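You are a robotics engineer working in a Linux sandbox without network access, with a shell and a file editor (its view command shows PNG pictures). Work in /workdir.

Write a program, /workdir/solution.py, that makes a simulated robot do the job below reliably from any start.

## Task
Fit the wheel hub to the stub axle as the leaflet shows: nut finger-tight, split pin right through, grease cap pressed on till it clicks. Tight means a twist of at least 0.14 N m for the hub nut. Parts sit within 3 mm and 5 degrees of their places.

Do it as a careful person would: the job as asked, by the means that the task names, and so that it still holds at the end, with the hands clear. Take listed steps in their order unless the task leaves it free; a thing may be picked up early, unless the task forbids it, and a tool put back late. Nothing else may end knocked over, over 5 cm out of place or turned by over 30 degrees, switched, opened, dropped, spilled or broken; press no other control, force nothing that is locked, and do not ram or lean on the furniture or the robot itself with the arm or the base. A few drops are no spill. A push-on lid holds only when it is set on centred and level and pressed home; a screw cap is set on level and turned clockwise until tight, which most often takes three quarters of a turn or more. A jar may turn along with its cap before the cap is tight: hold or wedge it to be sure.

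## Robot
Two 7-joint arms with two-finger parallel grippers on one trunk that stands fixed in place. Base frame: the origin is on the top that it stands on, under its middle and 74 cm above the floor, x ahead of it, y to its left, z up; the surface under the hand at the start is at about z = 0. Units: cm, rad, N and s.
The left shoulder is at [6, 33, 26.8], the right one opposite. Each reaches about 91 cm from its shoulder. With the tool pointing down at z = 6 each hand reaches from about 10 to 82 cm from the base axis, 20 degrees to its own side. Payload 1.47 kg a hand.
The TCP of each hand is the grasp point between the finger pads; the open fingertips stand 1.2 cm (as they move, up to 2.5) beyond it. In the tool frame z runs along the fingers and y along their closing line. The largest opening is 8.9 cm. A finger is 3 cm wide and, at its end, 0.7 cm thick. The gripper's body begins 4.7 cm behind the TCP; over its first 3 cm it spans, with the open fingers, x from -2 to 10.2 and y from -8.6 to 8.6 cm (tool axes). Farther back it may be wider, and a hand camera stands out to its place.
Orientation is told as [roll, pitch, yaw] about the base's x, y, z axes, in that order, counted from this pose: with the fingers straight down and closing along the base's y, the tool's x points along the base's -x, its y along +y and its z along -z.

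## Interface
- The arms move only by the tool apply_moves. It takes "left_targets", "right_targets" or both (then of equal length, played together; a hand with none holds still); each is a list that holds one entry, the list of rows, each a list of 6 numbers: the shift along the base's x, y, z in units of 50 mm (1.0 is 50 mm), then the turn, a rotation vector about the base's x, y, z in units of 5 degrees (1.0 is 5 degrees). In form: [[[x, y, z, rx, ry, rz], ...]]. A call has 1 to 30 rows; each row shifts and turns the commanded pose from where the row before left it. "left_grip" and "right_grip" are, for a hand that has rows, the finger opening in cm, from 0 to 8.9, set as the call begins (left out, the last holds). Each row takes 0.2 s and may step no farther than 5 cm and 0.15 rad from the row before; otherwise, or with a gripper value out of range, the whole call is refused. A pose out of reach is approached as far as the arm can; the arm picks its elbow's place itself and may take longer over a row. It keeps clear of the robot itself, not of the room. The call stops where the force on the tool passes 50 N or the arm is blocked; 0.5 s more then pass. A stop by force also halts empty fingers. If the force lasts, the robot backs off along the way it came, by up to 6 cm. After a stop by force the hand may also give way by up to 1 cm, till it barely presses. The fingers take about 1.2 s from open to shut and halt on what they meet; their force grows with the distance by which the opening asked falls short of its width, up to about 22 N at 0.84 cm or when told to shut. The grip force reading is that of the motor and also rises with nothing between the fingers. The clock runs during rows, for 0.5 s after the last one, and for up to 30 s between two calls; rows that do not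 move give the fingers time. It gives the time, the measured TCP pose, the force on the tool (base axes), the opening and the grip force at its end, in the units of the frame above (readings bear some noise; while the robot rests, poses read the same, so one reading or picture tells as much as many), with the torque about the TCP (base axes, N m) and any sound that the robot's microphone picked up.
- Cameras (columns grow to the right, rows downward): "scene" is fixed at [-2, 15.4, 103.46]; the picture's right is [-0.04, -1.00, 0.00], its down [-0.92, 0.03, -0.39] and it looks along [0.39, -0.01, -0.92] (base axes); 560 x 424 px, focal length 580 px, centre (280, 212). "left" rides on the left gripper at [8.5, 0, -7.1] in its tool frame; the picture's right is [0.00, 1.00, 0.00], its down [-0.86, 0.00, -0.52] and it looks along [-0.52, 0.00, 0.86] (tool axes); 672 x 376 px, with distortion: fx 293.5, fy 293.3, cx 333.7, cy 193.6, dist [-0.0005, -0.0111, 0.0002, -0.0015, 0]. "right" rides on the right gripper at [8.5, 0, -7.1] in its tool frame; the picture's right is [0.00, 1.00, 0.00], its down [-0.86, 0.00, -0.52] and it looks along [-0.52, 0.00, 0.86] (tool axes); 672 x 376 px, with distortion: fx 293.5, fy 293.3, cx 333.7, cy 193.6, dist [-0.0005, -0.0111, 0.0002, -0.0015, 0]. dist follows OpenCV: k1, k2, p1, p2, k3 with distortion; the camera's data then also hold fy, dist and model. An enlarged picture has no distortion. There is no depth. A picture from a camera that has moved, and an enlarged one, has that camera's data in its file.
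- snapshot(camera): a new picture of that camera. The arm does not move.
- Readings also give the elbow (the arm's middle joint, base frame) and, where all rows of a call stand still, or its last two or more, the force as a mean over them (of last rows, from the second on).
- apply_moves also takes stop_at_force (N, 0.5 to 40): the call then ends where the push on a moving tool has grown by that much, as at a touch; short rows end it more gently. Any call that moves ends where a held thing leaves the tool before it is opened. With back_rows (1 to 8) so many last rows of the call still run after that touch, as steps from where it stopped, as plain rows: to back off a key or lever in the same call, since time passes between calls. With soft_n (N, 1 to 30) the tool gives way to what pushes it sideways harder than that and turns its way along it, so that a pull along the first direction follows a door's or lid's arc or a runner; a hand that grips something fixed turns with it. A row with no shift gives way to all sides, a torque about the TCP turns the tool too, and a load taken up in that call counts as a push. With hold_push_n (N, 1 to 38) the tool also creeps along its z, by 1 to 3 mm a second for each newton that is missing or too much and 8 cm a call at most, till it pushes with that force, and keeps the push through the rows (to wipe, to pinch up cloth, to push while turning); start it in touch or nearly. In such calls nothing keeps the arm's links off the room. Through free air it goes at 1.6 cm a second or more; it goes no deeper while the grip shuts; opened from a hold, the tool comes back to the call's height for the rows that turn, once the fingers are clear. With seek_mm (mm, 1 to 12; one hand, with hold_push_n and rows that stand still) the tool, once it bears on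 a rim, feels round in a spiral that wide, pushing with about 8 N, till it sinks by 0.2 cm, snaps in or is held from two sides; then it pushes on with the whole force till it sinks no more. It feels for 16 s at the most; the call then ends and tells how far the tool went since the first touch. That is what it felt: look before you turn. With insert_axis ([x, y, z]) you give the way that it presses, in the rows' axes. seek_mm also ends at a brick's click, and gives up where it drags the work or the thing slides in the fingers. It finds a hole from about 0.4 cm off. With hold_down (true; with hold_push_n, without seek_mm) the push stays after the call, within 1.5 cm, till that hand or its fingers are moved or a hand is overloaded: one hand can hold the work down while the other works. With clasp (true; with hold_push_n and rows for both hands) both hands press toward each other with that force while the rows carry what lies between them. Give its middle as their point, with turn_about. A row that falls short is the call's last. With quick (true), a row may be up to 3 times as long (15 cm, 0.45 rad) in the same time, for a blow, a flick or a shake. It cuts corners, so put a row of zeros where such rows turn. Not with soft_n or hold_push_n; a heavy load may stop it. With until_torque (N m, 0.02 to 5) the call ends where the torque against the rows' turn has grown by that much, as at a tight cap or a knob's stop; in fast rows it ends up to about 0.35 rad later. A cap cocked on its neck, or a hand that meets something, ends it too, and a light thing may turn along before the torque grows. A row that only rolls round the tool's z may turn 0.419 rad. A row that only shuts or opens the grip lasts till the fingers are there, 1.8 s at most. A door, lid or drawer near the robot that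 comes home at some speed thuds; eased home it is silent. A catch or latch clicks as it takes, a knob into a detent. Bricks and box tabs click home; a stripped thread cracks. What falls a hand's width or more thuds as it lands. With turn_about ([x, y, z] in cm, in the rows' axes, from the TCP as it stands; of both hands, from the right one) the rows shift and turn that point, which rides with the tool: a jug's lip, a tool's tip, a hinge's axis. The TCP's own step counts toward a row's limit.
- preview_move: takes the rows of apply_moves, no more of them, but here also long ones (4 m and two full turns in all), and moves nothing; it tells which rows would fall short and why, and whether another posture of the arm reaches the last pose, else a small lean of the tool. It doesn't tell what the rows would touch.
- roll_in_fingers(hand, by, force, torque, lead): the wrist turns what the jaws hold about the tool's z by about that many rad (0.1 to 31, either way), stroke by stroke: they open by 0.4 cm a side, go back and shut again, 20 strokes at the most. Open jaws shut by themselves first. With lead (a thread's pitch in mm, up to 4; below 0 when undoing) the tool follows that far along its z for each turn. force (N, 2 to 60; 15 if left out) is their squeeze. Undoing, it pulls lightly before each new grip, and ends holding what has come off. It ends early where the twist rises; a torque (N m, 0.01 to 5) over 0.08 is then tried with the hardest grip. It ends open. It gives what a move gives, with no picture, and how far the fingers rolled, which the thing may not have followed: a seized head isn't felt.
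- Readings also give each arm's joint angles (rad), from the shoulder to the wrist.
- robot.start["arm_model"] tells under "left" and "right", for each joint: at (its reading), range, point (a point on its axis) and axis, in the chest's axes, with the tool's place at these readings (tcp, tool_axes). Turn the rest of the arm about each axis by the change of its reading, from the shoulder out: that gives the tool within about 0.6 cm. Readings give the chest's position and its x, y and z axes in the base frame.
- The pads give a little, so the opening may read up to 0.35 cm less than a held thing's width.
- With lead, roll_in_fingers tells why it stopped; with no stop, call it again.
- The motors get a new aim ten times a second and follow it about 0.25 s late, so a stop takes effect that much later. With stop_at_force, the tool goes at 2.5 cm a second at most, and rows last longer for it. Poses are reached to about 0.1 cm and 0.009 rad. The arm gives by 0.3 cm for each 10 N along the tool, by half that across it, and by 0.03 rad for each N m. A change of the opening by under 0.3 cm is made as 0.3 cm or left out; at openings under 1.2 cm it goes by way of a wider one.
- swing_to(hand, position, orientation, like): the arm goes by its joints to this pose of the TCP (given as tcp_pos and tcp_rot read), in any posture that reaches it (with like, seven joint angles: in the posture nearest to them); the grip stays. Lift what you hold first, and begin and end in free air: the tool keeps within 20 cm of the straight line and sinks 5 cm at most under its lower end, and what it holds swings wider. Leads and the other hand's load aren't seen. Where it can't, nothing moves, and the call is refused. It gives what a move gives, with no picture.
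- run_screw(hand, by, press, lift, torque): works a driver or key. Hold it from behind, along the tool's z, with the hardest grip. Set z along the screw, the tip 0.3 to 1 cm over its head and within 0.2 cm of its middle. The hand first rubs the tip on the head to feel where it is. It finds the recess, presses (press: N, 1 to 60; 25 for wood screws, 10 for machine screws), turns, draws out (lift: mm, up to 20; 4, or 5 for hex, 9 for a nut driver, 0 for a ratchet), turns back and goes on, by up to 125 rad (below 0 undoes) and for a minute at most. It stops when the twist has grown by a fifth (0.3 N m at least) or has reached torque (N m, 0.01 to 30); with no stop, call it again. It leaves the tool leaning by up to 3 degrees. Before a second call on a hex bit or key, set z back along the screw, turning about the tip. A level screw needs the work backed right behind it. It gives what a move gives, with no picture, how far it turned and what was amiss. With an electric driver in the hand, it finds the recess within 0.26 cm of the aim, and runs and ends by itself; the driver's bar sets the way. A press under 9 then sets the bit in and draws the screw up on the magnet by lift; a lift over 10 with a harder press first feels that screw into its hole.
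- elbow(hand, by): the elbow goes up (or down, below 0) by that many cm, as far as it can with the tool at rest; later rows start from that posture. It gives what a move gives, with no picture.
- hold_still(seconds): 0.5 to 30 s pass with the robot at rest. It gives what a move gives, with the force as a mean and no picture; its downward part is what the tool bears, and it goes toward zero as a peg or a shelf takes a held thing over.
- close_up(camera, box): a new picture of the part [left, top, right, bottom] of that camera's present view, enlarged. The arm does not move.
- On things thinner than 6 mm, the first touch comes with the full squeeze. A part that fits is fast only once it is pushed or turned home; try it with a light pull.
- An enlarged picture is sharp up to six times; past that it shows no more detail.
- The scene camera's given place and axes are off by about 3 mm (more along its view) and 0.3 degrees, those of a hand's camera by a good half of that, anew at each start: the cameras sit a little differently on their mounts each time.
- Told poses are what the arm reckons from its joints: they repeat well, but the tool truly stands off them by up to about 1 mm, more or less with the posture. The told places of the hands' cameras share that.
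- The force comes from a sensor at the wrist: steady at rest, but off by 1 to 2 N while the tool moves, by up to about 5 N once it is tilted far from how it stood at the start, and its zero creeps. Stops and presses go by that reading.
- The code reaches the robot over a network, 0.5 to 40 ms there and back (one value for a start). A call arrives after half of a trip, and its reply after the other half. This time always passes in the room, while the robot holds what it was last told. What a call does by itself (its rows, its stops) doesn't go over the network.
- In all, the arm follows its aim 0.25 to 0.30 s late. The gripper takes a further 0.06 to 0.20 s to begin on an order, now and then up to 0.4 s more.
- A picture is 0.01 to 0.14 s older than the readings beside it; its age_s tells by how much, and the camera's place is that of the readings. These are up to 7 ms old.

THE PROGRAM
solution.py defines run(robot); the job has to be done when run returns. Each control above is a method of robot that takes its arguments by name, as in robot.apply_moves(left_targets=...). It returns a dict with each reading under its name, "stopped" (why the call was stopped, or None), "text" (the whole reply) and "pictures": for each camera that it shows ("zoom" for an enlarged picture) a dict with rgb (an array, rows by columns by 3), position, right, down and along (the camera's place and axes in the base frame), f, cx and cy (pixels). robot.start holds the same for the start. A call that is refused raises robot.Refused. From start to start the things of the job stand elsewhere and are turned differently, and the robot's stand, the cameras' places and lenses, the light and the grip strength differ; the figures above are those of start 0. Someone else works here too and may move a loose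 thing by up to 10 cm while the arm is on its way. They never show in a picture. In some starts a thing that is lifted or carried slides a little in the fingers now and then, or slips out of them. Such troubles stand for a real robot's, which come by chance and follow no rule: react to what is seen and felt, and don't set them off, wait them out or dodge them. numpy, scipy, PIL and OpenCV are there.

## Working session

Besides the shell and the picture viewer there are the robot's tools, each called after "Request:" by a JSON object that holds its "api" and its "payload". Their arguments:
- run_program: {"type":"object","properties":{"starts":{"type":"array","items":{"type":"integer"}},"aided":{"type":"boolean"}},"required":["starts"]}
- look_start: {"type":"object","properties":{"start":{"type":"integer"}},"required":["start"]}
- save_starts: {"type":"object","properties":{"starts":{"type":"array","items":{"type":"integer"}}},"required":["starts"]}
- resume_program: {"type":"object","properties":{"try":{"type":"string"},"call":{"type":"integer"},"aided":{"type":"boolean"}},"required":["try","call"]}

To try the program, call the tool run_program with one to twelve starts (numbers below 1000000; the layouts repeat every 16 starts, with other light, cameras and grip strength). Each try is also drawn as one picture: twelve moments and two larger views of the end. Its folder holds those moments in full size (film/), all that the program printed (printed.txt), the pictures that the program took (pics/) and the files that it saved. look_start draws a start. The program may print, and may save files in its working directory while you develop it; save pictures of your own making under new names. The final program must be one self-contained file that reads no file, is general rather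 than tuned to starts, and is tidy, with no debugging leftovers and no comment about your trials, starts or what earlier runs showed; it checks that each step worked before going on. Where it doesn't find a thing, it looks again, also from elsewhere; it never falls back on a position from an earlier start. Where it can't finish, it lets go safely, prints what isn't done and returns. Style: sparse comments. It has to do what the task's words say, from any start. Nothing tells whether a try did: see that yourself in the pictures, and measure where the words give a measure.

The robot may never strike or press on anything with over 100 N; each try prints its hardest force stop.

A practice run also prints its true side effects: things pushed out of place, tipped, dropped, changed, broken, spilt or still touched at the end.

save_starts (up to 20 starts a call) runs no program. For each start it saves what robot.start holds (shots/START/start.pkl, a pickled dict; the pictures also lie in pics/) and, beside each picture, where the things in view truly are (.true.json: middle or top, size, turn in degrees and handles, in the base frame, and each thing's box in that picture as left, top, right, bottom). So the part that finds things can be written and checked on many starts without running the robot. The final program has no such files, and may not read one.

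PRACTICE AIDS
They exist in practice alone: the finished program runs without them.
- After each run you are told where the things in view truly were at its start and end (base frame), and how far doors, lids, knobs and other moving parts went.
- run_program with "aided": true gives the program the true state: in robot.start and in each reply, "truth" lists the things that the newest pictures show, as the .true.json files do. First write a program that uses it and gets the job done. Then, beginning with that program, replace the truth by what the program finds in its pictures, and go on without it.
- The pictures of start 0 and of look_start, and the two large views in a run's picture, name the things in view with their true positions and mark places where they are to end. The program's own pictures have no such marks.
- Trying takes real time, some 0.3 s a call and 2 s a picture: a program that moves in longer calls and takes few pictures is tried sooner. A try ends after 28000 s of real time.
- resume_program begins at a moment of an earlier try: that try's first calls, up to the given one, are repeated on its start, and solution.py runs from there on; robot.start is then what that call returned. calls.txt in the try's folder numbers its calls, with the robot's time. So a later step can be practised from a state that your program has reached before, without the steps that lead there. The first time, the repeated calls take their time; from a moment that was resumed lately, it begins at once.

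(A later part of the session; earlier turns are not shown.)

```bash
cd /workdir && cat src/a_geom.py src/b_view.py src/c_parts.py
```

```text
"""Fits a wheel hub to a stub axle. Units: cm, rad, N."""
from dataclasses import dataclass
from itertools import product

import cv2
import numpy as np
from scipy import ndimage
from scipy.optimize import least_squares
from scipy.spatial.transform import Rotation

PI = np.pi
UP = np.array([0.0, 0.0, 1.0])
TOOL_DOWN = np.diag([-1.0, 1.0, -1.0])


class Trouble(Exception):
    """A step did not work."""


# ---------------------------------------------------------------- geometry

def wrap(angle, period=2 * PI):
    return (angle + period / 2) % period - period / 2


def heading(angle):
    return np.array([np.cos(angle), np.sin(angle), 0.0])


def bearing(vector):
    return float(np.arctan2(vector[1], vector[0]))


def flat(vector):
    return float(np.hypot(vector[0], vector[1]))


def at_height(point, z):
    return np.array([point[0], point[1], z], float)


def turned(vector):
    return Rotation.from_rotvec(vector).as_matrix()


def turn_between(start, end):
    return Rotation.from_matrix(end @ start.T).as_rotvec()


def tool_axes(yaw, lean=0.0):
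    """Fingers down, the camera looking along yaw; a lean above 0 lowers the camera's side."""
    return turned(UP * yaw) @ turned([0.0, -lean, 0.0]) @ TOOL_DOWN


def yaw_and_lean(axes):
    yaw = bearing(axes[:, 1]) - PI / 2
    return yaw, float(np.arctan2(axes[:, 2] @ heading(yaw), -axes[2, 2]))


def tip_reach(opening):
    """How far the fingertips stand beyond the TCP."""
    return np.sqrt(5.5 ** 2 - (opening / 2 - 0.9) ** 2) - 2.98


# ---------------------------------------------------------------- pictures

BENCH_TINT = np.array([0.30, 0.22])


def camera_pose(picture):
    axes = np.array([picture["right"], picture["down"], picture["along"]], float).T
    return np.array(picture["position"], float), Rotation.from_matrix(axes).as_matrix()


def tints(rgb):
    """Green over red and green over blue, as logarithms: these hardly change with the light."""
    logs = np.log(cv2.GaussianBlur(rgb.astype(np.float32), (0, 0), 1.0) + 4)
    return logs[..., 1:2] - logs[..., ::2]


def bench_tint(rgb):
    """The tint of the bench's green top as this camera shows it."""
    seen, tint = tints(rgb).reshape(-1, 2), BENCH_TINT
    for within in (0.18, 0.12, 0.08):
        near = seen[np.linalg.norm(seen - tint, axis=1) < within]
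        if len(near) > 2000:
            tint = np.median(near, 0)
    return tint


class View:
    """A picture with its camera; offset is the known error of the camera's mount."""

    def __init__(self, picture, pose=None, offset=np.zeros(6), bench=BENCH_TINT):
        self.rgb = np.ascontiguousarray(picture["rgb"])
        self.sort_colours(bench)
        self.told_place, self.told_axes = pose or camera_pose(picture)
        self.focal = np.array([picture["f"], picture.get("fy", picture["f"])], float)
        self.middle = np.array([picture["cx"], picture["cy"]], float) - 0.5
        self.dist = picture.get("dist", np.zeros(5))
        self.size = np.array(self.rgb.shape[1::-1])
        self.smoothed = {}
        self.correct(offset)

    def sort_colours(self, bench):
        """Marks the bare bench and the blue parts rest."""
        self.tint = tints(self.rgb) - bench + BENCH_TINT
        green = np.linalg.norm(self.tint - BENCH_TINT, axis=-1) < 0.13
        self.light = self.rgb[..., 1] / (np.median(self.rgb[green, 1]) if green.sum() > 100 else 140)
        self.bare = green & (self.light > 0.45)
        self.blue = (self.tint[..., 0] > 0.25) & (self.tint[..., 1] < -0.22)

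    def correct(self, offset):
        self.place = self.told_place + self.told_axes @ offset[:3]
        self.axes = self.told_axes @ turned(offset[3:])

    def project(self, points):
        local = (np.asarray(points, float) - self.place) @ self.axes
        depth = np.maximum(local[..., 2], 1e-3)
        x, y = local[..., 0] / depth, local[..., 1] / depth
        if np.any(self.dist):
            k1, k2, p1, p2 = self.dist[:4]
            r2 = np.minimum(x * x + y * y, 3.0)
            gain = 1 + k1 * r2 + k2 * r2 * r2
            x, y = (x * gain + 2 * p1 * x * y + p2 * (r2 + 2 * x * x),
                    y * gain + 2 * p2 * x * y + p1 * (r2 + 2 * y * y))
        return np.stack([x, y], -1) * self.focal + self.middle

    def rays(self, pixels):
        xy = (np.asarray(pixels, float) - self.middle) / self.focal
        return np.concatenate([xy, np.ones_like(xy[..., :1])], -1) @ self.axes.T

    def onto(self, pixels, z):
        rays = self.rays(pixels)
        return self.place + rays * (z - self.place[2]) / rays[..., 2:]

    def holds(self, pixels, margin=1):
        return ((pixels >= margin) & (pixels <= self.size - 1 - margin)).all(-1)

    def scale(self, point):
        """Pixels to a cm at that point."""
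        return self.focal[0] / ((np.asarray(point) - self.place) @ self.axes[:, 2])

    def prospect(self, point):
        """How well the point shows: large near the camera, 0 at the picture's border."""
        pixel = self.project(point)
        return self.scale(point) * np.clip(min(pixel.min(), (self.size - pixel).min()) / 40, 0, 1)

    def sample(self, pixels, blur=0.8):
        """Colours at the pixels, on a scale that weighs dark and bright edges alike."""
        blur = round(blur, 1)
        if blur not in self.smoothed:
            self.smoothed[blur] = cv2.GaussianBlur(np.sqrt(self.rgb.astype(np.float32) + 8), (0, 0), blur)
        return read_off(self.smoothed[blur], pixels)

    def lookup(self, image, points):
        """The image's values where the points show; 0 outside the picture."""
        pixels = self.project(points)
        return read_off(image.astype(np.float32), pixels) * self.holds(pixels)


def read_off(image, pixels):
    grid = np.clip(pixels, -1e4, 1e4).reshape(-1, pixels.shape[-2], 2).astype(np.float32)
    values = [cv2.remap(image, grid[first:first + 30000], None, cv2.INTER_LINEAR, borderMode=cv2.BORDER_REPLICATE)
              for first in range(0, len(grid), 30000)]
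    return np.concatenate(values).reshape(pixels.shape[:-1] + image.shape[2:])


@dataclass
class Outline:
    """Points on a thing's edges in its own frame, each with the edge's direction."""
    points: np.ndarray
    tangents: np.ndarray

    def placed(self, view, origin, axes=np.eye(3)):
        """Where the points show in the picture, and the edges' normals there."""
        points = origin + self.points @ axes.T
        pixels = view.project(points)
        along = view.project(points + 0.01 * self.tangents @ axes.T) - pixels
        along /= np.linalg.norm(along, axis=-1, keepdims=True) + 1e-9
        return pixels, along[..., ::-1] * [1, -1]

    def pick(self, keep):
        return Outline(self.points[keep], self.tangents[keep])

    def __add__(self, other):
        return Outline(np.vstack([self.points, other.points]), np.vstack([self.tangents, other.tangents]))


def circles(rims, facing=0.0, count=None):
    """rims: (radius, height, side); side 1 or -1 keeps the arc towards or away from the facing."""
    points, tangents = [], []
    for radius, z, side in rims:
        angles = np.linspace(0, 2 * PI, count or int(np.clip(45 * radius, 16, 72)), endpoint=False)
        angles = angles[side * np.cos(angles) >= 0.25 * abs(side)] + facing
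        points.append(np.c_[radius * np.cos(angles), radius * np.sin(angles), np.full(len(angles), z)])
        tangents.append(np.c_[-np.sin(angles), np.cos(angles), np.zeros(len(angles))])
    return Outline(np.vstack(points), np.vstack(tangents))


def segments(ends, step=0.1):
    points, tangents = [], []
    for a, b in np.asarray(ends, float):
        length = np.linalg.norm(b - a)
        share = np.linspace(0, 1, max(2, int(length / step) + 1))[:, None]
        points.append(a + share * (b - a))
        tangents.append(np.tile((b - a) / length, (len(share), 1)))
    return Outline(np.vstack(points), np.vstack(tangents))


def contrast(view, pixels, normals, width):
    """How much like an edge each point looks, from 0 to 1; width is in pixels."""
    step = view.sample(pixels + normals * width, width * 0.6) - view.sample(pixels - normals * width, width * 0.6)
    strength = np.linalg.norm(step, axis=-1) * view.holds(pixels)
    return strength / (strength + 1.2)


def search(view, outline, origins, width, axes=np.eye(3)):
    """The mean contrast along the outline for each of the origins."""
    origins = np.asarray(origins, float)
    normals = outline.placed(view, origins.mean(0), axes)[1]
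    pixels = view.project(origins[:, None] + outline.points @ axes.T)
    return contrast(view, pixels, normals, max(0.8, width * view.scale(origins.mean(0)))).mean(1)


def best_pose(views, outline, origins, yaws, width):
    """The score, origin and yaw at which the outline lies best on edges."""
    scores = np.array([sum(search(view, outline, origins, width, turned(UP * yaw)) for view in views) for yaw in yaws])
    row, column = np.unravel_index(scores.argmax(), scores.shape)
    return scores.max() / len(views), origins[column], yaws[row]


def lattice(centre, span, step, first=(1, 0, 0), second=(0, 1, 0)):
    a, b = np.meshgrid(*(np.arange(-s, s + step / 2, step) for s in np.broadcast_to(span, 2)))
    return centre + np.outer(a, first) + np.outer(b, second)


def edges_near(view, pixels, normals, reach):
    """For each point the edge nearest to it along its normal, and that edge's weight."""
    offsets = np.arange(-np.ceil(2 * reach) - 1.5, np.ceil(2 * reach) + 1.75, 0.5)
    line = pixels[:, None] + normals[:, None] * offsets[:, None]
    beside = normals[:, None, ::-1] * [1.5, -1.5]
    colours = (view.sample(line - beside) + view.sample(line) + view.sample(line + beside)) / 3
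    slope = np.linalg.norm(colours[:, 2:] - colours[:, :-2], axis=-1)
    left, middle, right = slope[:, :-2], slope[:, 1:-1], slope[:, 2:]
    offsets = offsets[2:-2]
    worth = ((middle >= left) & (middle > right)) * middle / (middle + 0.5) * np.exp(-0.5 * (offsets / reach) ** 2)
    best = worth.argmax(1)
    left, middle, right = (v[np.arange(len(best)), best] for v in (left, middle, right))
    shift = offsets[best] + 0.25 * (left - right) / np.minimum(left - 2 * middle + right, -1e-6)
    weight = np.clip((middle - 0.07) / 0.3, 0, 1) * (worth.max(1) > 0) * view.holds(pixels, 3)
    return pixels + normals * np.where(weight > 0, shift, 0)[:, None], weight


def fit(view, outline, pose, spread, reaches=(0.12, 0.06, 0.03, 0.02)):
    """Fits pose(values) -> (origin, axes) to the picture's edges; spread is how far each value may stray from 0.

    Gives the values and the share of the outline that lies on an edge."""
    values = np.zeros(len(spread))
    for reach in reaches:
        scale = view.scale(pose(values)[0])
        reach = max(reach * scale, 1.0)
        pixels, normals = outline.placed(view, *pose(values))
        found, weight = edges_near(view, pixels, normals, reach)

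        def misses(v):
            origin, axes = pose(v)
            return ((view.project(origin + outline.points @ axes.T) - found) * normals).sum(1) / (0.5 * reach)

        for _ in range(4):
            miss = misses(values)
            slopes = np.array([(misses(values + d) - miss) / 1e-4 for d in np.eye(len(values)) * 1e-4]).T
            trust = 0.15 * weight / (1 + miss ** 2)
            normal = slopes.T @ (slopes * trust[:, None]) + np.diag(1 / np.square(spread))
            values = values - np.linalg.solve(normal, slopes.T @ (trust * miss) + values / np.square(spread))
    return values, float(np.mean(weight * (np.abs(misses(values)) < 2)))




def sharpness(view, outline, origin, axes):
    """The share of the outline that lies on edges which run along it."""
    pixels, normals = outline.placed(view, origin, axes)
    close = max(0.04 * view.scale(origin + axes @ outline.points.mean(0)), 1.2)
    found, weight = edges_near(view, pixels, normals, close)
    across = contrast(view, found, normals, 1.2)
    along = contrast(view, found, normals[:, ::-1] * [1, -1], 1.2)
    return float(np.mean(weight * (np.linalg.norm(found - pixels, axis=1) < close) * (across > 2 * along)))


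# ---------------------------------------------------------------- the parts

@dataclass(eq=False)
class Kind:
    """A part. Radii and heights are taken from the middle of its foot."""
    name: str
    profile: list                   # outer corners (radius, height)
    rims: list                      # round edges, as circles() takes them
    face: list                      # circles (radius, height) on its upper side
    colour: tuple                   # bounds of that side's two tints and of its brightness
    width: float                    # where the fingers take it
    tips: tuple                     # between which heights the fingertips may lie
    seat: float                     # height of its foot on the axle
    marks: Outline = None           # edges that show how it is turned
    period: float = 0.0             # turn after which it looks the same
    squeeze: float = 0.0            # opening that is asked for to hold it

    @property
    def radius(self):
        return max(radius for radius, _ in self.profile)

    @property
    def height(self):
        return max(z for _, z in self.profile)

    def outline(self, view, foot, axes=np.eye(3)):
        rims = circles(self.rims, bearing((view.place - foot) @ axes))
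        return rims + self.marks if self.marks else rims


def bevelled(inner, outer, z):
    """The edges of a flat ring-shaped face with bevels on both sides."""
    return [(inner, z, 0), (outer, z, 0), (inner - 0.05, z - 0.05, -1), (outer + 0.045, z - 0.045, 1)]


def polygon(corners):
    return list(zip(corners, np.roll(corners, 1, 0)))


def repeated(outline, count):
    turns = [turned(UP * 2 * PI * k / count) for k in range(count)]
    return Outline(np.vstack([outline.points @ t.T for t in turns]), np.vstack([outline.tangents @ t.T for t in turns]))


STUD_CIRCLE, STUD_TOP = 4.85, 5.3
STUD = circles([(0.5, STUD_TOP, 0)], count=16)
STUDS = repeated(Outline(STUD.points + STUD_CIRCLE * heading(PI / 4), STUD.tangents), 4)
FLATS = repeated(segments([[(-0.6, 1.17, 1.0), (0.6, 1.17, 1.0)]]), 6)
POSTS = repeated(segments(polygon([(x, y, 1.7) for x, y in ((-0.19, 0.9), (0.19, 0.9), (0.19, 1.09), (-0.19, 1.09))])), 6)
LEGS = segments([[(0.55, side, 0.15), (3.45, side, 0.15)] for side in (-0.15, 0.15)], 0.08)
STEEL, BLACK = ((-0.15, -0.15, 0.5), (0.12, 0.4, 9)), ((-0.15, -0.2, 0), (0.18, 0.25, 0.85))
BRASS, BROWN = ((-0.3, -0.1, 0.5), (0.1, 1.3, 9)), ((-0.6, 0, 0.2), (-0.15, 0.4, 1.0))
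ORANGE = (-1, 0.4, 0.4), (-0.2, 1.5, 9)

SEAL = Kind("grease seal", [(2.8, 0), (2.8, 0.7)], bevelled(2.2, 2.75, 0.7) + [(2.8, 0.03, 1), (2.14, 0.03, -1)],
            [(2.47, 0.7)], BROWN, width=5.6, tips=(0, 0.3), seat=4.2, squeeze=4.2)
LARGE = Kind("large bearing", [(2.45, 0), (2.06, 1.5)], bevelled(1.42, 2.02, 1.5) + [(1.67, 1.5, 0)],
             [(1.85, 1.5)], BRASS, width=4.8, tips=(0, 0.3), seat=5.0)
SPACER = Kind("bearing spacer", [(1.71, 0), (1.71, 2.3)], bevelled(1.43, 1.67, 2.3) + [(1.71, 0.03, 1)],
              [(1.55, 2.3)], BLACK, width=3.4, tips=(0.5, 1.5), seat=6.5)
HUB = Kind("wheel hub", [(2.9, 0), (5.7, 2.55), (5.7, 3.15), (2.58, 5.4)],
           [(2.06, 5.4, 0), (2.49, 5.4, 0), (2.58, 5.3, 1), (5.68, 3.15, 0)],
           [(2.28, 5.4), (5.4, 3.15)], STEEL, width=5.16, tips=(3.35, 4.0), seat=5.05, marks=STUDS, period=PI / 2)
SMALL = Kind("small bearing", [(1.6, 0), (2.0, 1.4)], bevelled(1.02, 1.94, 1.4) + [(1.56, 1.4, 0)],
             [(1.75, 1.4)], BRASS, width=4.0, tips=(0.45, 1.0), seat=8.8)
WASHER = Kind("thrust washer", [(1.8, 0), (1.8, 0.5)], bevelled(0.9, 1.75, 0.5),
              [(1.1, 0.5), (1.55, 0.5)], STEEL, width=3.6, tips=(0.07, 0.27), seat=10.2)
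NUT = Kind("hub nut", [(1.39, 0), (1.39, 1.0)], [(0.83, 1.0, 0)],
           [(1.0, 1.0)], STEEL, width=2.4, tips=(0.1, 0.65), seat=11.6, marks=FLATS, period=PI / 3)
LOCK = Kind("nut lock", [(1.66, 0), (1.66, 0.87), (1.1, 1.7)], [(0.88, 0.87, 0), (1.59, 0.87, 0), (1.65, 0.03, 1)],
            [(1.38, 0.87)], BRASS, width=3.3, tips=(0.1, 0.55), seat=11.0, marks=POSTS, period=PI / 3)
PIN = Kind("split pin", [(0.52, 0), (0.52, 0.3)], [(0.5, 0.15, 0), (0.25, 0.15, 0)],
           [(0.38, 0.2)], STEEL, width=1.0, tips=(0, 0.06), seat=12.05, marks=LEGS, period=2 * PI)
RING = Kind("centring ring", [(2.95, 0), (2.95, 1.0)], bevelled(2.68, 2.9, 1.0) + [(2.95, 0.03, 1)],
            [(2.79, 1.0)], ORANGE, width=5.9, tips=(0.1, 0.55), seat=8.15)
CAP = Kind("grease cap", [(2.8, 0), (2.8, 0.85), (2.4, 3.56), (2.08, 3.9)],
           [(2.08, 3.9, 0), (2.4, 3.56, 1), (2.78, 0.85, 1)],
           [(0.7, 3.9), (1.7, 3.9)], STEEL, width=4.85, tips=(1.5, 2.5), seat=9.8)
ORDER = [SEAL, LARGE, SPACER, HUB, SMALL, WASHER, NUT, LOCK, PIN, RING, CAP]
RIB_TOP, EYE_TO_MIDDLE = 1.3, 1.55


@dataclass
class Thing:
    kind: Kind
    foot: np.ndarray
    yaw: float = 0.0
    quality: float = 0.0

    @property
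    def middle(self):
        return self.foot + EYE_TO_MIDDLE * heading(self.yaw) * (self.kind is PIN)

    @property
    def radius(self):
        return self.kind.radius + EYE_TO_MIDDLE * (self.kind is PIN)


def stands_out(view, kind, feet):
    """For each of the feet, how well the part would cover what is not ground and leave the ground round it."""
    ground = view.bare | view.blue
    profile, sides = np.array(kind.profile), circles([(1, 0, 0)], count=16).points
    away = feet.mean(0) - view.place
    outermost = (profile[:, :1] - profile[:, 1:] * (sides @ away) / away[2]).argmax(0)
    around = sides * (profile[outermost, :1] + 0.3) + profile[outermost, 1:] * UP
    face = circles([(radius, z, 0) for radius, z in kind.face], count=16).points
    return view.lookup(~ground, feet[:, None] + face).mean(1) ** 2 * (0.3 + view.lookup(ground, feet[:, None] + around).mean(1))


def place_rims(view, rims, guess, span):
    """The foot of an upright round thing near the guess."""
    facing = bearing(view.place - guess)
    coarse = circles(rims, facing, 36)
    for reach, step in ((span, 0.12), (0.15, 0.04)):
        origins = lattice(guess, reach, step)
        guess = origins[search(view, coarse, origins, step * 0.6).argmax()]
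    return guess


def settle(view, kind, guess, rise=0.03):
    """Fits the part to the picture, upright and near the guess; rise is how unsure its height is."""
    foot, yaw = place_rims(view, kind.rims, guess, 0.24), 0.0
    if kind.marks:
        yaws = np.arange(0, kind.period, 0.08 / np.linalg.norm(kind.marks.points[:, :2], axis=1).max())
        yaw = best_pose([view], kind.marks, foot[None], yaws, 0.06)[2]
    outline = kind.outline(view, foot, turned(UP * yaw))
    values, _ = fit(view, outline, lambda v: (foot + v[:3], turned(UP * (yaw + v[3]))),
                    [1, 1, rise, 0.2 if kind.marks else 1e-4], (0.08, 0.05, 0.03, 0.02))
    foot, yaw = foot + values[:3], yaw + values[3]
    return Thing(kind, foot, yaw, sharpness(view, outline, foot, turned(UP * yaw)))


def locate(view, kind, feet, rise=0.03):
    """The part where it fits best, with its foot at one of these places."""
    cover = stands_out(view, kind, feet)
    likely = np.argsort(-cover)[:400]
    feet, cover = feet[likely], cover[likely]
    scores = cover * search(view, circles(kind.rims, bearing(view.place - feet[0]), 36), feet, 0.1)
    things = []
    for _ in range(6 if kind is PIN else 2):
        things.append(settle(view, kind, feet[scores.argmax()], rise))
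        scores[np.linalg.norm(feet - feet[scores.argmax()], axis=1) < 0.4] = 0
    for thing in things:
        thing.quality *= min(1.0, stands_out(view, kind, thing.foot[None])[0]) * (1.0 if coloured(view, thing) else 0.5)
    return max(things, key=lambda thing: thing.quality)


def coloured(view, thing):
    face = thing.foot + circles([(radius, z, 0) for radius, z in thing.kind.face], count=16).points
    colour = [np.median(view.lookup(image, face)) for image in (view.tint[..., 0], view.tint[..., 1], view.light)]
    return np.all(np.clip(colour, *thing.kind.colour) == colour)


def on_rest(view, thing):
    return view.lookup(view.blue, thing.middle + circles([(thing.radius + 0.2, 0, 0)], count=24).points).mean() > 0.25


def recognise(view, kind, place, span, rise=0.03):
    """The part as it lies on the bench or on the parts rest, within span of the place."""
    thing = locate(view, kind, lattice(at_height(place, 0), span, 0.2), rise)
    if view.blue.mean() > 0.005:
        thing.quality *= not on_rest(view, thing)
        raised = locate(view, kind, lattice(at_height(place, RIB_TOP), span, 0.2), rise)
        if raised.quality > thing.quality and on_rest(view, raised):
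            return raised
    return thing
```

```bash
cd /workdir && cat src/d_find.py src/e_room.py src/f_arm.py
```

```text
# ---------------------------------------------------------------- the axle and the leaflet

def rectangle(half_x, half_y, z, corner=0.0):
    x, y = half_x - corner, half_y - corner
    return [[(s * half_x, -y, z), (s * half_x, y, z)] for s in (1, -1)] + \
           [[(-x, s * half_y, z), (x, s * half_y, z)] for s in (1, -1)]


AXLE_TOP, HOLE_HEIGHT = 13.0, 12.37
AXLE_RIMS = [(0.7, AXLE_TOP, 0), (2.03, 5.0, 1)]
DARK_PLATE, BASE_PLATE = rectangle(4.5, 4.9, 4.18, 1.6), rectangle(5.93, 5.93, 0.7, 0.2)
LEAFLET_HALF_WIDTH, LEAFLET_HALF_DEPTH, LEAFLET_HEIGHT = 21.0, 9.65, 26.5


def plate_candidates(views):
    """Places where something dark grey, of the size of the axle's plate, stands on the bench."""
    grid = lattice(np.array([45.0, 0, 0]), (45, 85), 1.0)
    plate, around = circles([(3, 4.2, 0), (4.2, 4.2, 0)], count=12), circles([(10, 0, 0), (13, 0, 0)], count=12)
    score = 0
    for view in views:
        grey = (np.linalg.norm(view.tint - [0, -0.08], axis=-1) < 0.16) & (view.light > 0.25) & (view.light < 1.1)
        score = score + (view.lookup(grey, grid[:, None] + plate.points).mean(1)
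                         * np.minimum(view.lookup(view.bare, grid[:, None] + around.points).mean(1), 0.4))
    for _ in range(4):
        best = grid[score.argmax()]
        if score.max() > 0.08:
            yield best
        score[np.linalg.norm(grid - best, axis=1) < 7] = 0


def fit_axle(view, guess):
    """The axle's foot, the direction of its cross hole, and how well plate and shaft fit."""
    coarse = segments(DARK_PLATE + BASE_PLATE, 0.8)
    _, foot, yaw = best_pose([view], coarse, lattice(guess, 2.5, 0.25), np.arange(0, PI, 0.06), 0.2)
    fits = []
    for start in (yaw, yaw + PI / 2):
        facing = bearing(view.place - foot) - start
        outline = segments(DARK_PLATE, 0.15) + segments(BASE_PLATE, 0.4) + circles(AXLE_RIMS, facing)
        values, _ = fit(view, outline, lambda v: (foot + [v[0], v[1], 0], turned(UP * (start + v[2]))), [1, 1, 0.2],
                        (0.3, 0.15, 0.07, 0.04))
        found, turn = foot + [values[0], values[1], 0], start + values[2]
        fits.append((search(view, outline, [found], 0.07, turned(UP * turn))[0], found, turn))
    quality, foot, yaw = max(fits, key=lambda entry: entry[0])
    return foot, yaw, quality


def on_leaflet(across, up):
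    """Points on the leaflet's face in its own frame, whose x points out of its front."""
    across, up = np.broadcast_arrays(across, up)
    return np.stack([LEAFLET_HALF_DEPTH * (1 - up), LEAFLET_HALF_WIDTH * across, LEAFLET_HEIGHT * up], -1).reshape(-1, 3)


def fit_leaflet(views, axle):
    """The leaflet's middle, the way that it faces, and how well it fits."""
    corners = on_leaflet(np.array([-1, 1, 1, -1]), np.array([0, 0, 1, 1]))
    border = segments(polygon(corners), 2.0)
    inside = on_leaflet(np.linspace(-0.92, 0.92, 7)[:, None], np.array([0.06, 0.3, 0.6, 0.93]))
    before = on_leaflet(np.linspace(-0.9, 0.9, 9), 0) + [1.5, 0, 0]
    paper = [np.linalg.norm(view.tint - [-0.03, 0.08], axis=-1) < 0.15 for view in views]
    best = (0, None, None)
    for facing in np.arange(0, 2 * PI, 0.07):
        axes = turned(UP * facing)
        middles = lattice(axle - 34 * axes[:, 0], (22, 30), 1.5, axes[:, 0], axes[:, 1])
        scores = sum(view.lookup(mask, middles[:, None] + inside @ axes.T).mean(1)
                     * view.lookup(view.bare, middles[:, None] + before @ axes.T).mean(1)
                     for view, mask in zip(views, paper))
        best = max(best, (scores.max(), middles[scores.argmax()], facing), key=lambda entry: entry[0])
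    cover, middle, facing = best
    if middle is None:
        return None, None, 0
    for span, step in ((4, 0.6), (0.6, 0.2)):
        edges, middle, facing = best_pose(views, border, lattice(middle, span, step),
                                          facing + np.arange(-5, 6) * step / 25, step)
    return middle, facing, edges * cover / len(views)


def adjust(views, axle, hole):
    """From views of the axle: the error of the camera's mount, the axle's foot, and a correction to its turn."""
    plate = segments(DARK_PLATE, 0.5)
    feet = [place_rims(view, AXLE_RIMS, axle, 1.3) for view in views]
    values = np.r_[np.zeros(6), np.median(feet, 0)[:2], axle[2], 0]
    start, spread = values.copy(), np.array([0.2] * 3 + [0.004] * 3 + [2, 2, 0.002, 0.05])
    for reach in (0.06, 0.03):
        seen = []
        for view, foot in zip(views, feet):
            outline = circles(AXLE_RIMS, bearing(view.place - foot) - hole) + plate
            pixels, normals = outline.placed(view, foot, turned(UP * (hole + values[9])))
            found, weight = edges_near(view, pixels, normals, reach * view.scale(foot + 9 * UP))
            seen.append((view, outline.points, found, normals * weight[:, None] * 10 / view.scale(foot + 9 * UP)))

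        def misses(v):
            out = [(v - start) / spread]
            for view, points, found, normals in seen:
                view.correct(v[:6])
                out.append(((view.project(v[6:9] + points @ turned(UP * (hole + v[9])).T) - found) * normals).sum(1))
            return np.concatenate(out)

        values = least_squares(misses, values, loss="soft_l1", f_scale=0.5, x_scale=spread).x
        misses(values)
        feet = [values[6:9]] * len(views)
    return values[:6], values[6:9], values[9]


# ---------------------------------------------------------------- what is in the way

@dataclass
class Solid:
    """A convex body: all that lies behind its planes."""
    normals: np.ndarray
    offsets: np.ndarray

    def distance(self, points):
        return (points @ self.normals.T - self.offsets).max(-1)

    def hit_by(self, origin, rays, margin):
        slopes = rays @ self.normals.T
        lengths = (self.offsets + margin - self.normals @ origin) / np.where(slopes == 0, 1e-9, slopes)
        return np.where(slopes < 0, lengths, 0).max(1) < np.where(slopes < 0, np.inf, lengths).min(1)


def upright(centre, reaches, top, bottom=-1.0, yaw=0.0):
    """An upright prism whose sides, evenly turned, lie that far from the centre."""
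    sides = np.array([heading(yaw + 2 * PI * k / len(reaches)) for k in range(len(reaches))])
    return Solid(np.vstack([sides, UP, -UP]), np.r_[sides @ centre + reaches, top, -bottom])


def column(centre, radius, top, bottom=-1.0):
    return upright(centre, [radius] * 12, top, bottom)


def solid_of(thing):
    return column(thing.middle, thing.radius, thing.foot[2] + thing.kind.height)


def leaflet_solid(middle, facing):
    ahead, across = heading(facing), heading(facing + PI / 2)
    slope = np.arctan2(LEAFLET_HALF_DEPTH, LEAFLET_HEIGHT)
    faces = [side * ahead * np.cos(slope) + UP * np.sin(slope) for side in (1, -1)]
    normals = np.array(faces + [across, -across, UP])
    reaches = [LEAFLET_HALF_DEPTH * np.cos(slope)] * 2 + [LEAFLET_HALF_WIDTH] * 2 + [LEAFLET_HEIGHT]
    return Solid(normals, normals @ middle + reaches + 2.0)


CAMERA_MAST = [column(np.zeros(3), 4.5, 6), upright(np.zeros(3), [5.5, 4.5, 11, 4.5], 13), column(np.zeros(3), 2.5, 110)]


def block(xs, ys, zs):
    return np.stack(np.meshgrid(xs, ys, zs), -1).reshape(-1, 3)


HAND_BODY = np.vstack([block(np.linspace(-2, 10.2, 10), np.linspace(-8.6, 8.6, 13), [-4.6, -7.6]),
                       block(np.linspace(-4.5, 11, 8), np.linspace(-9, 9, 9), [-9.5, -13]),
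                       block([-5, 0, 5], [-5, 0, 5], [-17, -21])])
FINGER_THICKNESS = [(0.0, 0.7), (0.8, 0.7), (1.6, 1.4), (2.8, 2.1), (4.0, 2.8), (5.2, 3.4), (6.0, 4.2)]


def hand_points(openings):
    """Points on the hand, in its own frame, with the fingers at each of the openings."""
    points = [HAND_BODY]
    for opening in openings:
        for above, thickness in FINGER_THICKNESS:
            across = opening / 2 + np.linspace(0, thickness, 3)
            points.append(block(np.linspace(-1.5, 1.5, 5), np.r_[across, -across], [tip_reach(opening) - above]))
    return np.vstack(points)


def clearance(points, solids):
    return min((solid.distance(points).min() for solid in solids), default=np.inf)


def unexplained(view, solids):
    """Patches on the bench that none of the solids accounts for, each as its middle and its size in cm."""
    odd = ~view.bare[::2, ::2]
    rows, columns = np.nonzero(odd)
    rays = view.rays(2 * np.c_[columns, rows])
    odd[rows, columns] = ~np.any([solid.hit_by(view.place, rays, 0.4) for solid in solids], axis=0)
    labels, count = ndimage.label(ndimage.binary_dilation(odd), np.ones((3, 3)))
    patches = []
    for label in range(1, count + 1):
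        patch = labels == label
        pixels = 2.0 * np.argwhere(patch & odd)[:, ::-1]
        if len(pixels) < 5 or not view.holds(pixels, 3).all():
            continue
        places = view.onto(pixels, 1.0)
        middle = (places.min(0) + places.max(0)) / 2
        size = np.linalg.norm(places - middle, axis=1).max()
        around = view.bare[::2, ::2][ndimage.binary_dilation(patch, iterations=2) & ~patch]
        if 0.5 < size < 16 and view.scale(middle) > 3.5 and around.mean() > 0.25:
            patches.append((middle, size))
    return patches

# ---------------------------------------------------------------- the arms

ROW_SHIFT, ROW_TURN = 5.0, np.radians(5)
SHOULDER_HEIGHT, WRIST_BACK, WRIST_OFFSET, WRIST_RANGE = 26.8, 24.7, 7.6, 2.9
UPPER_ARM, FOREARM = np.array([29.3, 5.25]), np.array([34.25, 7.75])
STRETCH, LINK_RADIUS = (10.5, 63.5), 5.5
WIDE_OPEN = 8.9


class Arm:
    """One arm with its camera. It keeps track of the commanded pose, which the rows build on."""

    def __init__(self, robot, side):
        self.robot, self.side = robot, side
        self.base = np.array([6.0, 33.0 if side == "left" else -33.0, 0.0])
        self.mirror = np.array([-1, 1, -1, 1, -1, 1, -1]) if side == "left" else np.ones(7)
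        self.readings = robot.start
        self.aim, self.aim_axes = self.position, self.axes
        self.lens = robot.start["pictures"][side]
        place, axes = camera_pose(self.lens)
        self.mount = self.axes.T @ (place - self.position), self.axes.T @ axes
        self.mount_error = np.zeros(6)
        self.bench = bench_tint(self.lens["rgb"])
        self.home = self.base + 25 * heading(bearing(self.position - self.base)) + 60 * UP
        self.axle = None

    def reading(self, name):
        return np.array(self.readings[f"{self.side}_{name}"], float)

    @property
    def position(self):
        return self.reading("tcp_pos")

    @property
    def axes(self):
        return Rotation.from_euler("xyz", self.reading("tcp_rot")).as_matrix() @ TOOL_DOWN

    @property
    def opening(self):
        return float(self.reading("opening"))

    @property
    def stopped(self):
        return self.readings.get("stopped")

    def play(self, steps, grip=None, **options):
        """Plays steps (shift in cm, turn in rad); tells whether they ran through."""
        if grip is not None:
            options[f"{self.side}_grip"] = float(np.clip(grip, 0, WIDE_OPEN))
        for first in range(0, len(steps), 30):
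            part = np.array(steps[first:first + 30], float)
            rows = (part / np.repeat([ROW_SHIFT, ROW_TURN], 3)).tolist()
            self.readings = self.robot.apply_moves(**{f"{self.side}_targets": [rows]}, **options)
            start, shift = self.aim, part[:, :3].sum(0)
            self.aim = start + shift
            for step in part:
                self.aim_axes = turned(step[3:]) @ self.aim_axes
            if self.stopped or "hold_push_n" in options or not self.at(self.aim, self.aim_axes, 0.5):
                if "on the row's line" in (self.stopped or "") and shift.any():
                    self.aim = start + shift * ((self.position - start) @ shift) / (shift @ shift)
                if not self.at(self.aim, self.aim_axes, 0.25):
                    self.aim = self.position
                if not self.at(self.position, self.aim_axes, 0.25):
                    self.aim_axes = self.axes
                return False
        return True

    def at(self, position, axes, within):
        turn = np.linalg.norm(turn_between(self.axes, axes))
        return np.linalg.norm(self.position - position) < within and turn < within / 12

    def move(self, position=None, axes=None, grip=None, step=3.0, **options):
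        """Goes in a straight line; tells whether it got there."""
        shift = np.zeros(3) if position is None else position - self.aim
        turn = np.zeros(3) if axes is None else turn_between(self.aim_axes, axes)
        count = int(max(1, np.ceil(np.linalg.norm(shift) / step), np.ceil(np.linalg.norm(turn) / 0.14)))
        return self.play([np.r_[shift, turn] / count] * count, grip, **options)

    def shift(self, by, **options):
        return self.move(self.aim + by, **options)

    def roll(self, angle, step=0.4, rise=0.0, **options):
        count = int(max(1, np.ceil(abs(angle) / step)))
        return self.play([np.array([0, 0, rise, 0, 0, angle]) / count] * count, **options)

    def grip(self, opening):
        self.play([np.zeros(6)], opening)

    @property
    def wrist_roll(self):
        """The last joint's angle; it grows as the tool rolls clockwise, seen from above."""
        return self.reading("joint angles")[6] * self.mirror[6]

    def polar(self, position, axes):
        """A pose as the wrist's azimuth, distance and height about the arm's base, its roll and the tool's lean."""
        wrist = position - WRIST_BACK * axes[:, 2] - self.base
        yaw, lean = yaw_and_lean(axes)
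        return np.array([bearing(wrist), flat(wrist), wrist[2], wrap(bearing(wrist) - yaw - PI), lean])

    def from_polar(self, azimuth, distance, height, roll, lean):
        axes = tool_axes(azimuth - roll - PI, lean)
        return self.base + distance * heading(azimuth) + height * UP + WRIST_BACK * axes[:, 2], axes

    def posture(self, position, axes):
        """Joint angles for the pose with the arm in one upright plane, points along the arm, and its stretch."""
        azimuth, distance, height, roll, _ = self.polar(position, axes)
        pitch = np.arctan2(axes[:, 2] @ heading(azimuth), -axes[2, 2])
        out = distance - WRIST_OFFSET * np.cos(pitch)
        up = height - WRIST_OFFSET * np.sin(pitch) - SHOULDER_HEIGHT
        a, b, stretch = np.linalg.norm(UPPER_ARM), np.linalg.norm(FOREARM), np.hypot(out, up)
        d = np.clip(stretch, b - a + 0.1, a + b - 0.1)
        rake = np.arctan2(out, up) - np.arccos((a * a + d * d - b * b) / (2 * a * d))
        shoulder = rake - bearing(UPPER_ARM)
        elbow = np.arccos((a * a + b * b - d * d) / (2 * a * b)) - bearing(UPPER_ARM) - bearing(FOREARM)
        joints = np.array([azimuth, shoulder, 0, PI - elbow, 0, elbow - shoulder - pitch, roll])
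        corners = np.array([(0, 0), (a * np.sin(rake), a * np.cos(rake)), (out, up), (distance, height - SHOULDER_HEIGHT)])
        links = np.linspace(corners[:-1], corners[1:], 8).reshape(-1, 2)
        links = self.base + np.outer(links[:, 0], heading(azimuth)) + np.outer(links[:, 1] + SHOULDER_HEIGHT, UP)
        return joints * self.mirror, links, stretch * (1 if out > 0 else -1)

    def can_take(self, position, axes):
        joints, _, stretch = self.posture(position, axes)
        return STRETCH[0] < stretch < STRETCH[1] and abs(joints[6]) <= WRIST_RANGE

    def clearance(self, position, axes, points, solids):
        """The least gap between the solids and the arm, or the points that ride with its tool."""
        own_base = column(self.base, 6.8, SHOULDER_HEIGHT + 6)
        return min(clearance(position + points @ axes.T, solids + [own_base]),
                   clearance(self.posture(position, axes)[1], solids) - LINK_RADIUS)

    def solids(self):
        """This arm as something that the other has to keep clear of."""
        return [column(self.base, 8.0, 60), column(self.position, 11.0, 110, self.position[2] - 3)]

    def arc(self, position, axes, height):
        """Poses round the arm's base, at that height, from over the present pose to over the given one."""
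        start = self.polar(at_height(self.aim, height), self.aim_axes)
        end = self.polar(at_height(position, height), axes)
        change = np.abs(end - start)
        turn = abs((end - start) @ [1, 0, 0, -1, 0]) + change[4]
        length = np.hypot(change[0] * max(start[1], end[1]), change[1]) + WRIST_BACK * change[4]
        count = int(max(length / 3.5, turn / 0.13)) + 1
        return [self.from_polar(*values) for values in np.linspace(start, end, count + 1)]

    def follow(self, poses, **options):
        poses = [(self.aim, self.aim_axes)] + poses
        return self.play([np.r_[b[0] - a[0], turn_between(a[1], b[1])] for a, b in zip(poses, poses[1:])], **options)

    def swing(self, position, axes):
        """Goes there by the joints, ending with the arm in one upright plane; tells whether it got there."""
        try:
            self.readings = self.robot.swing_to(
                hand=self.side, position=position.tolist(), like=self.posture(position, axes)[0].tolist(),
                orientation=Rotation.from_matrix(axes @ TOOL_DOWN).as_euler("xyz").tolist())
        except self.robot.Refused:
            return False
        there = self.at(position, axes, 0.4)
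        self.aim, self.aim_axes = (position, axes) if there else (self.position, self.axes)
        return there and not self.stopped

    def straighten(self):
        """Brings the elbow back into the arm's plane and the wrist off its stop, where they have strayed."""
        pose = self.polar(self.aim, self.aim_axes)
        if abs(self.reading("joint angles")[2]) > 0.2 or abs(self.wrist_roll - pose[3]) > 0.5:
            pose[3] = np.clip(pose[3], -WRIST_RANGE, WRIST_RANGE)
            self.swing(*self.from_polar(*pose))

    def outward_yaw(self, point):
        """The yaw that puts the camera on the far side of the point, with the wrist in the middle of its range."""
        return bearing(point - self.base) + PI

    def holding(self):
        return self.opening > 0.5 and self.reading("finger_force") > 2.5

    def view(self, picture):
        pose = self.position + self.axes @ self.mount[0], self.axes @ self.mount[1]
        return View(picture, pose, self.mount_error, self.bench)

    def snapshot(self):
        return self.view(self.robot.snapshot(camera=self.side)["pictures"][self.side])

    def close_up(self, point, half):
        """An enlarged picture that shows at least half cm round the point."""
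        whole = self.view(self.lens)
        halves = whole.size / 2 * np.clip(half * whole.scale(point) / (whole.size[1] / 2), 1 / 6, 1)
        middle = np.clip(whole.project(point), halves, whole.size - halves)
        box = np.round(np.r_[middle - halves, middle + halves]).astype(int).tolist()
        return self.view(self.robot.close_up(camera=self.side, box=box)["pictures"]["zoom"])
```

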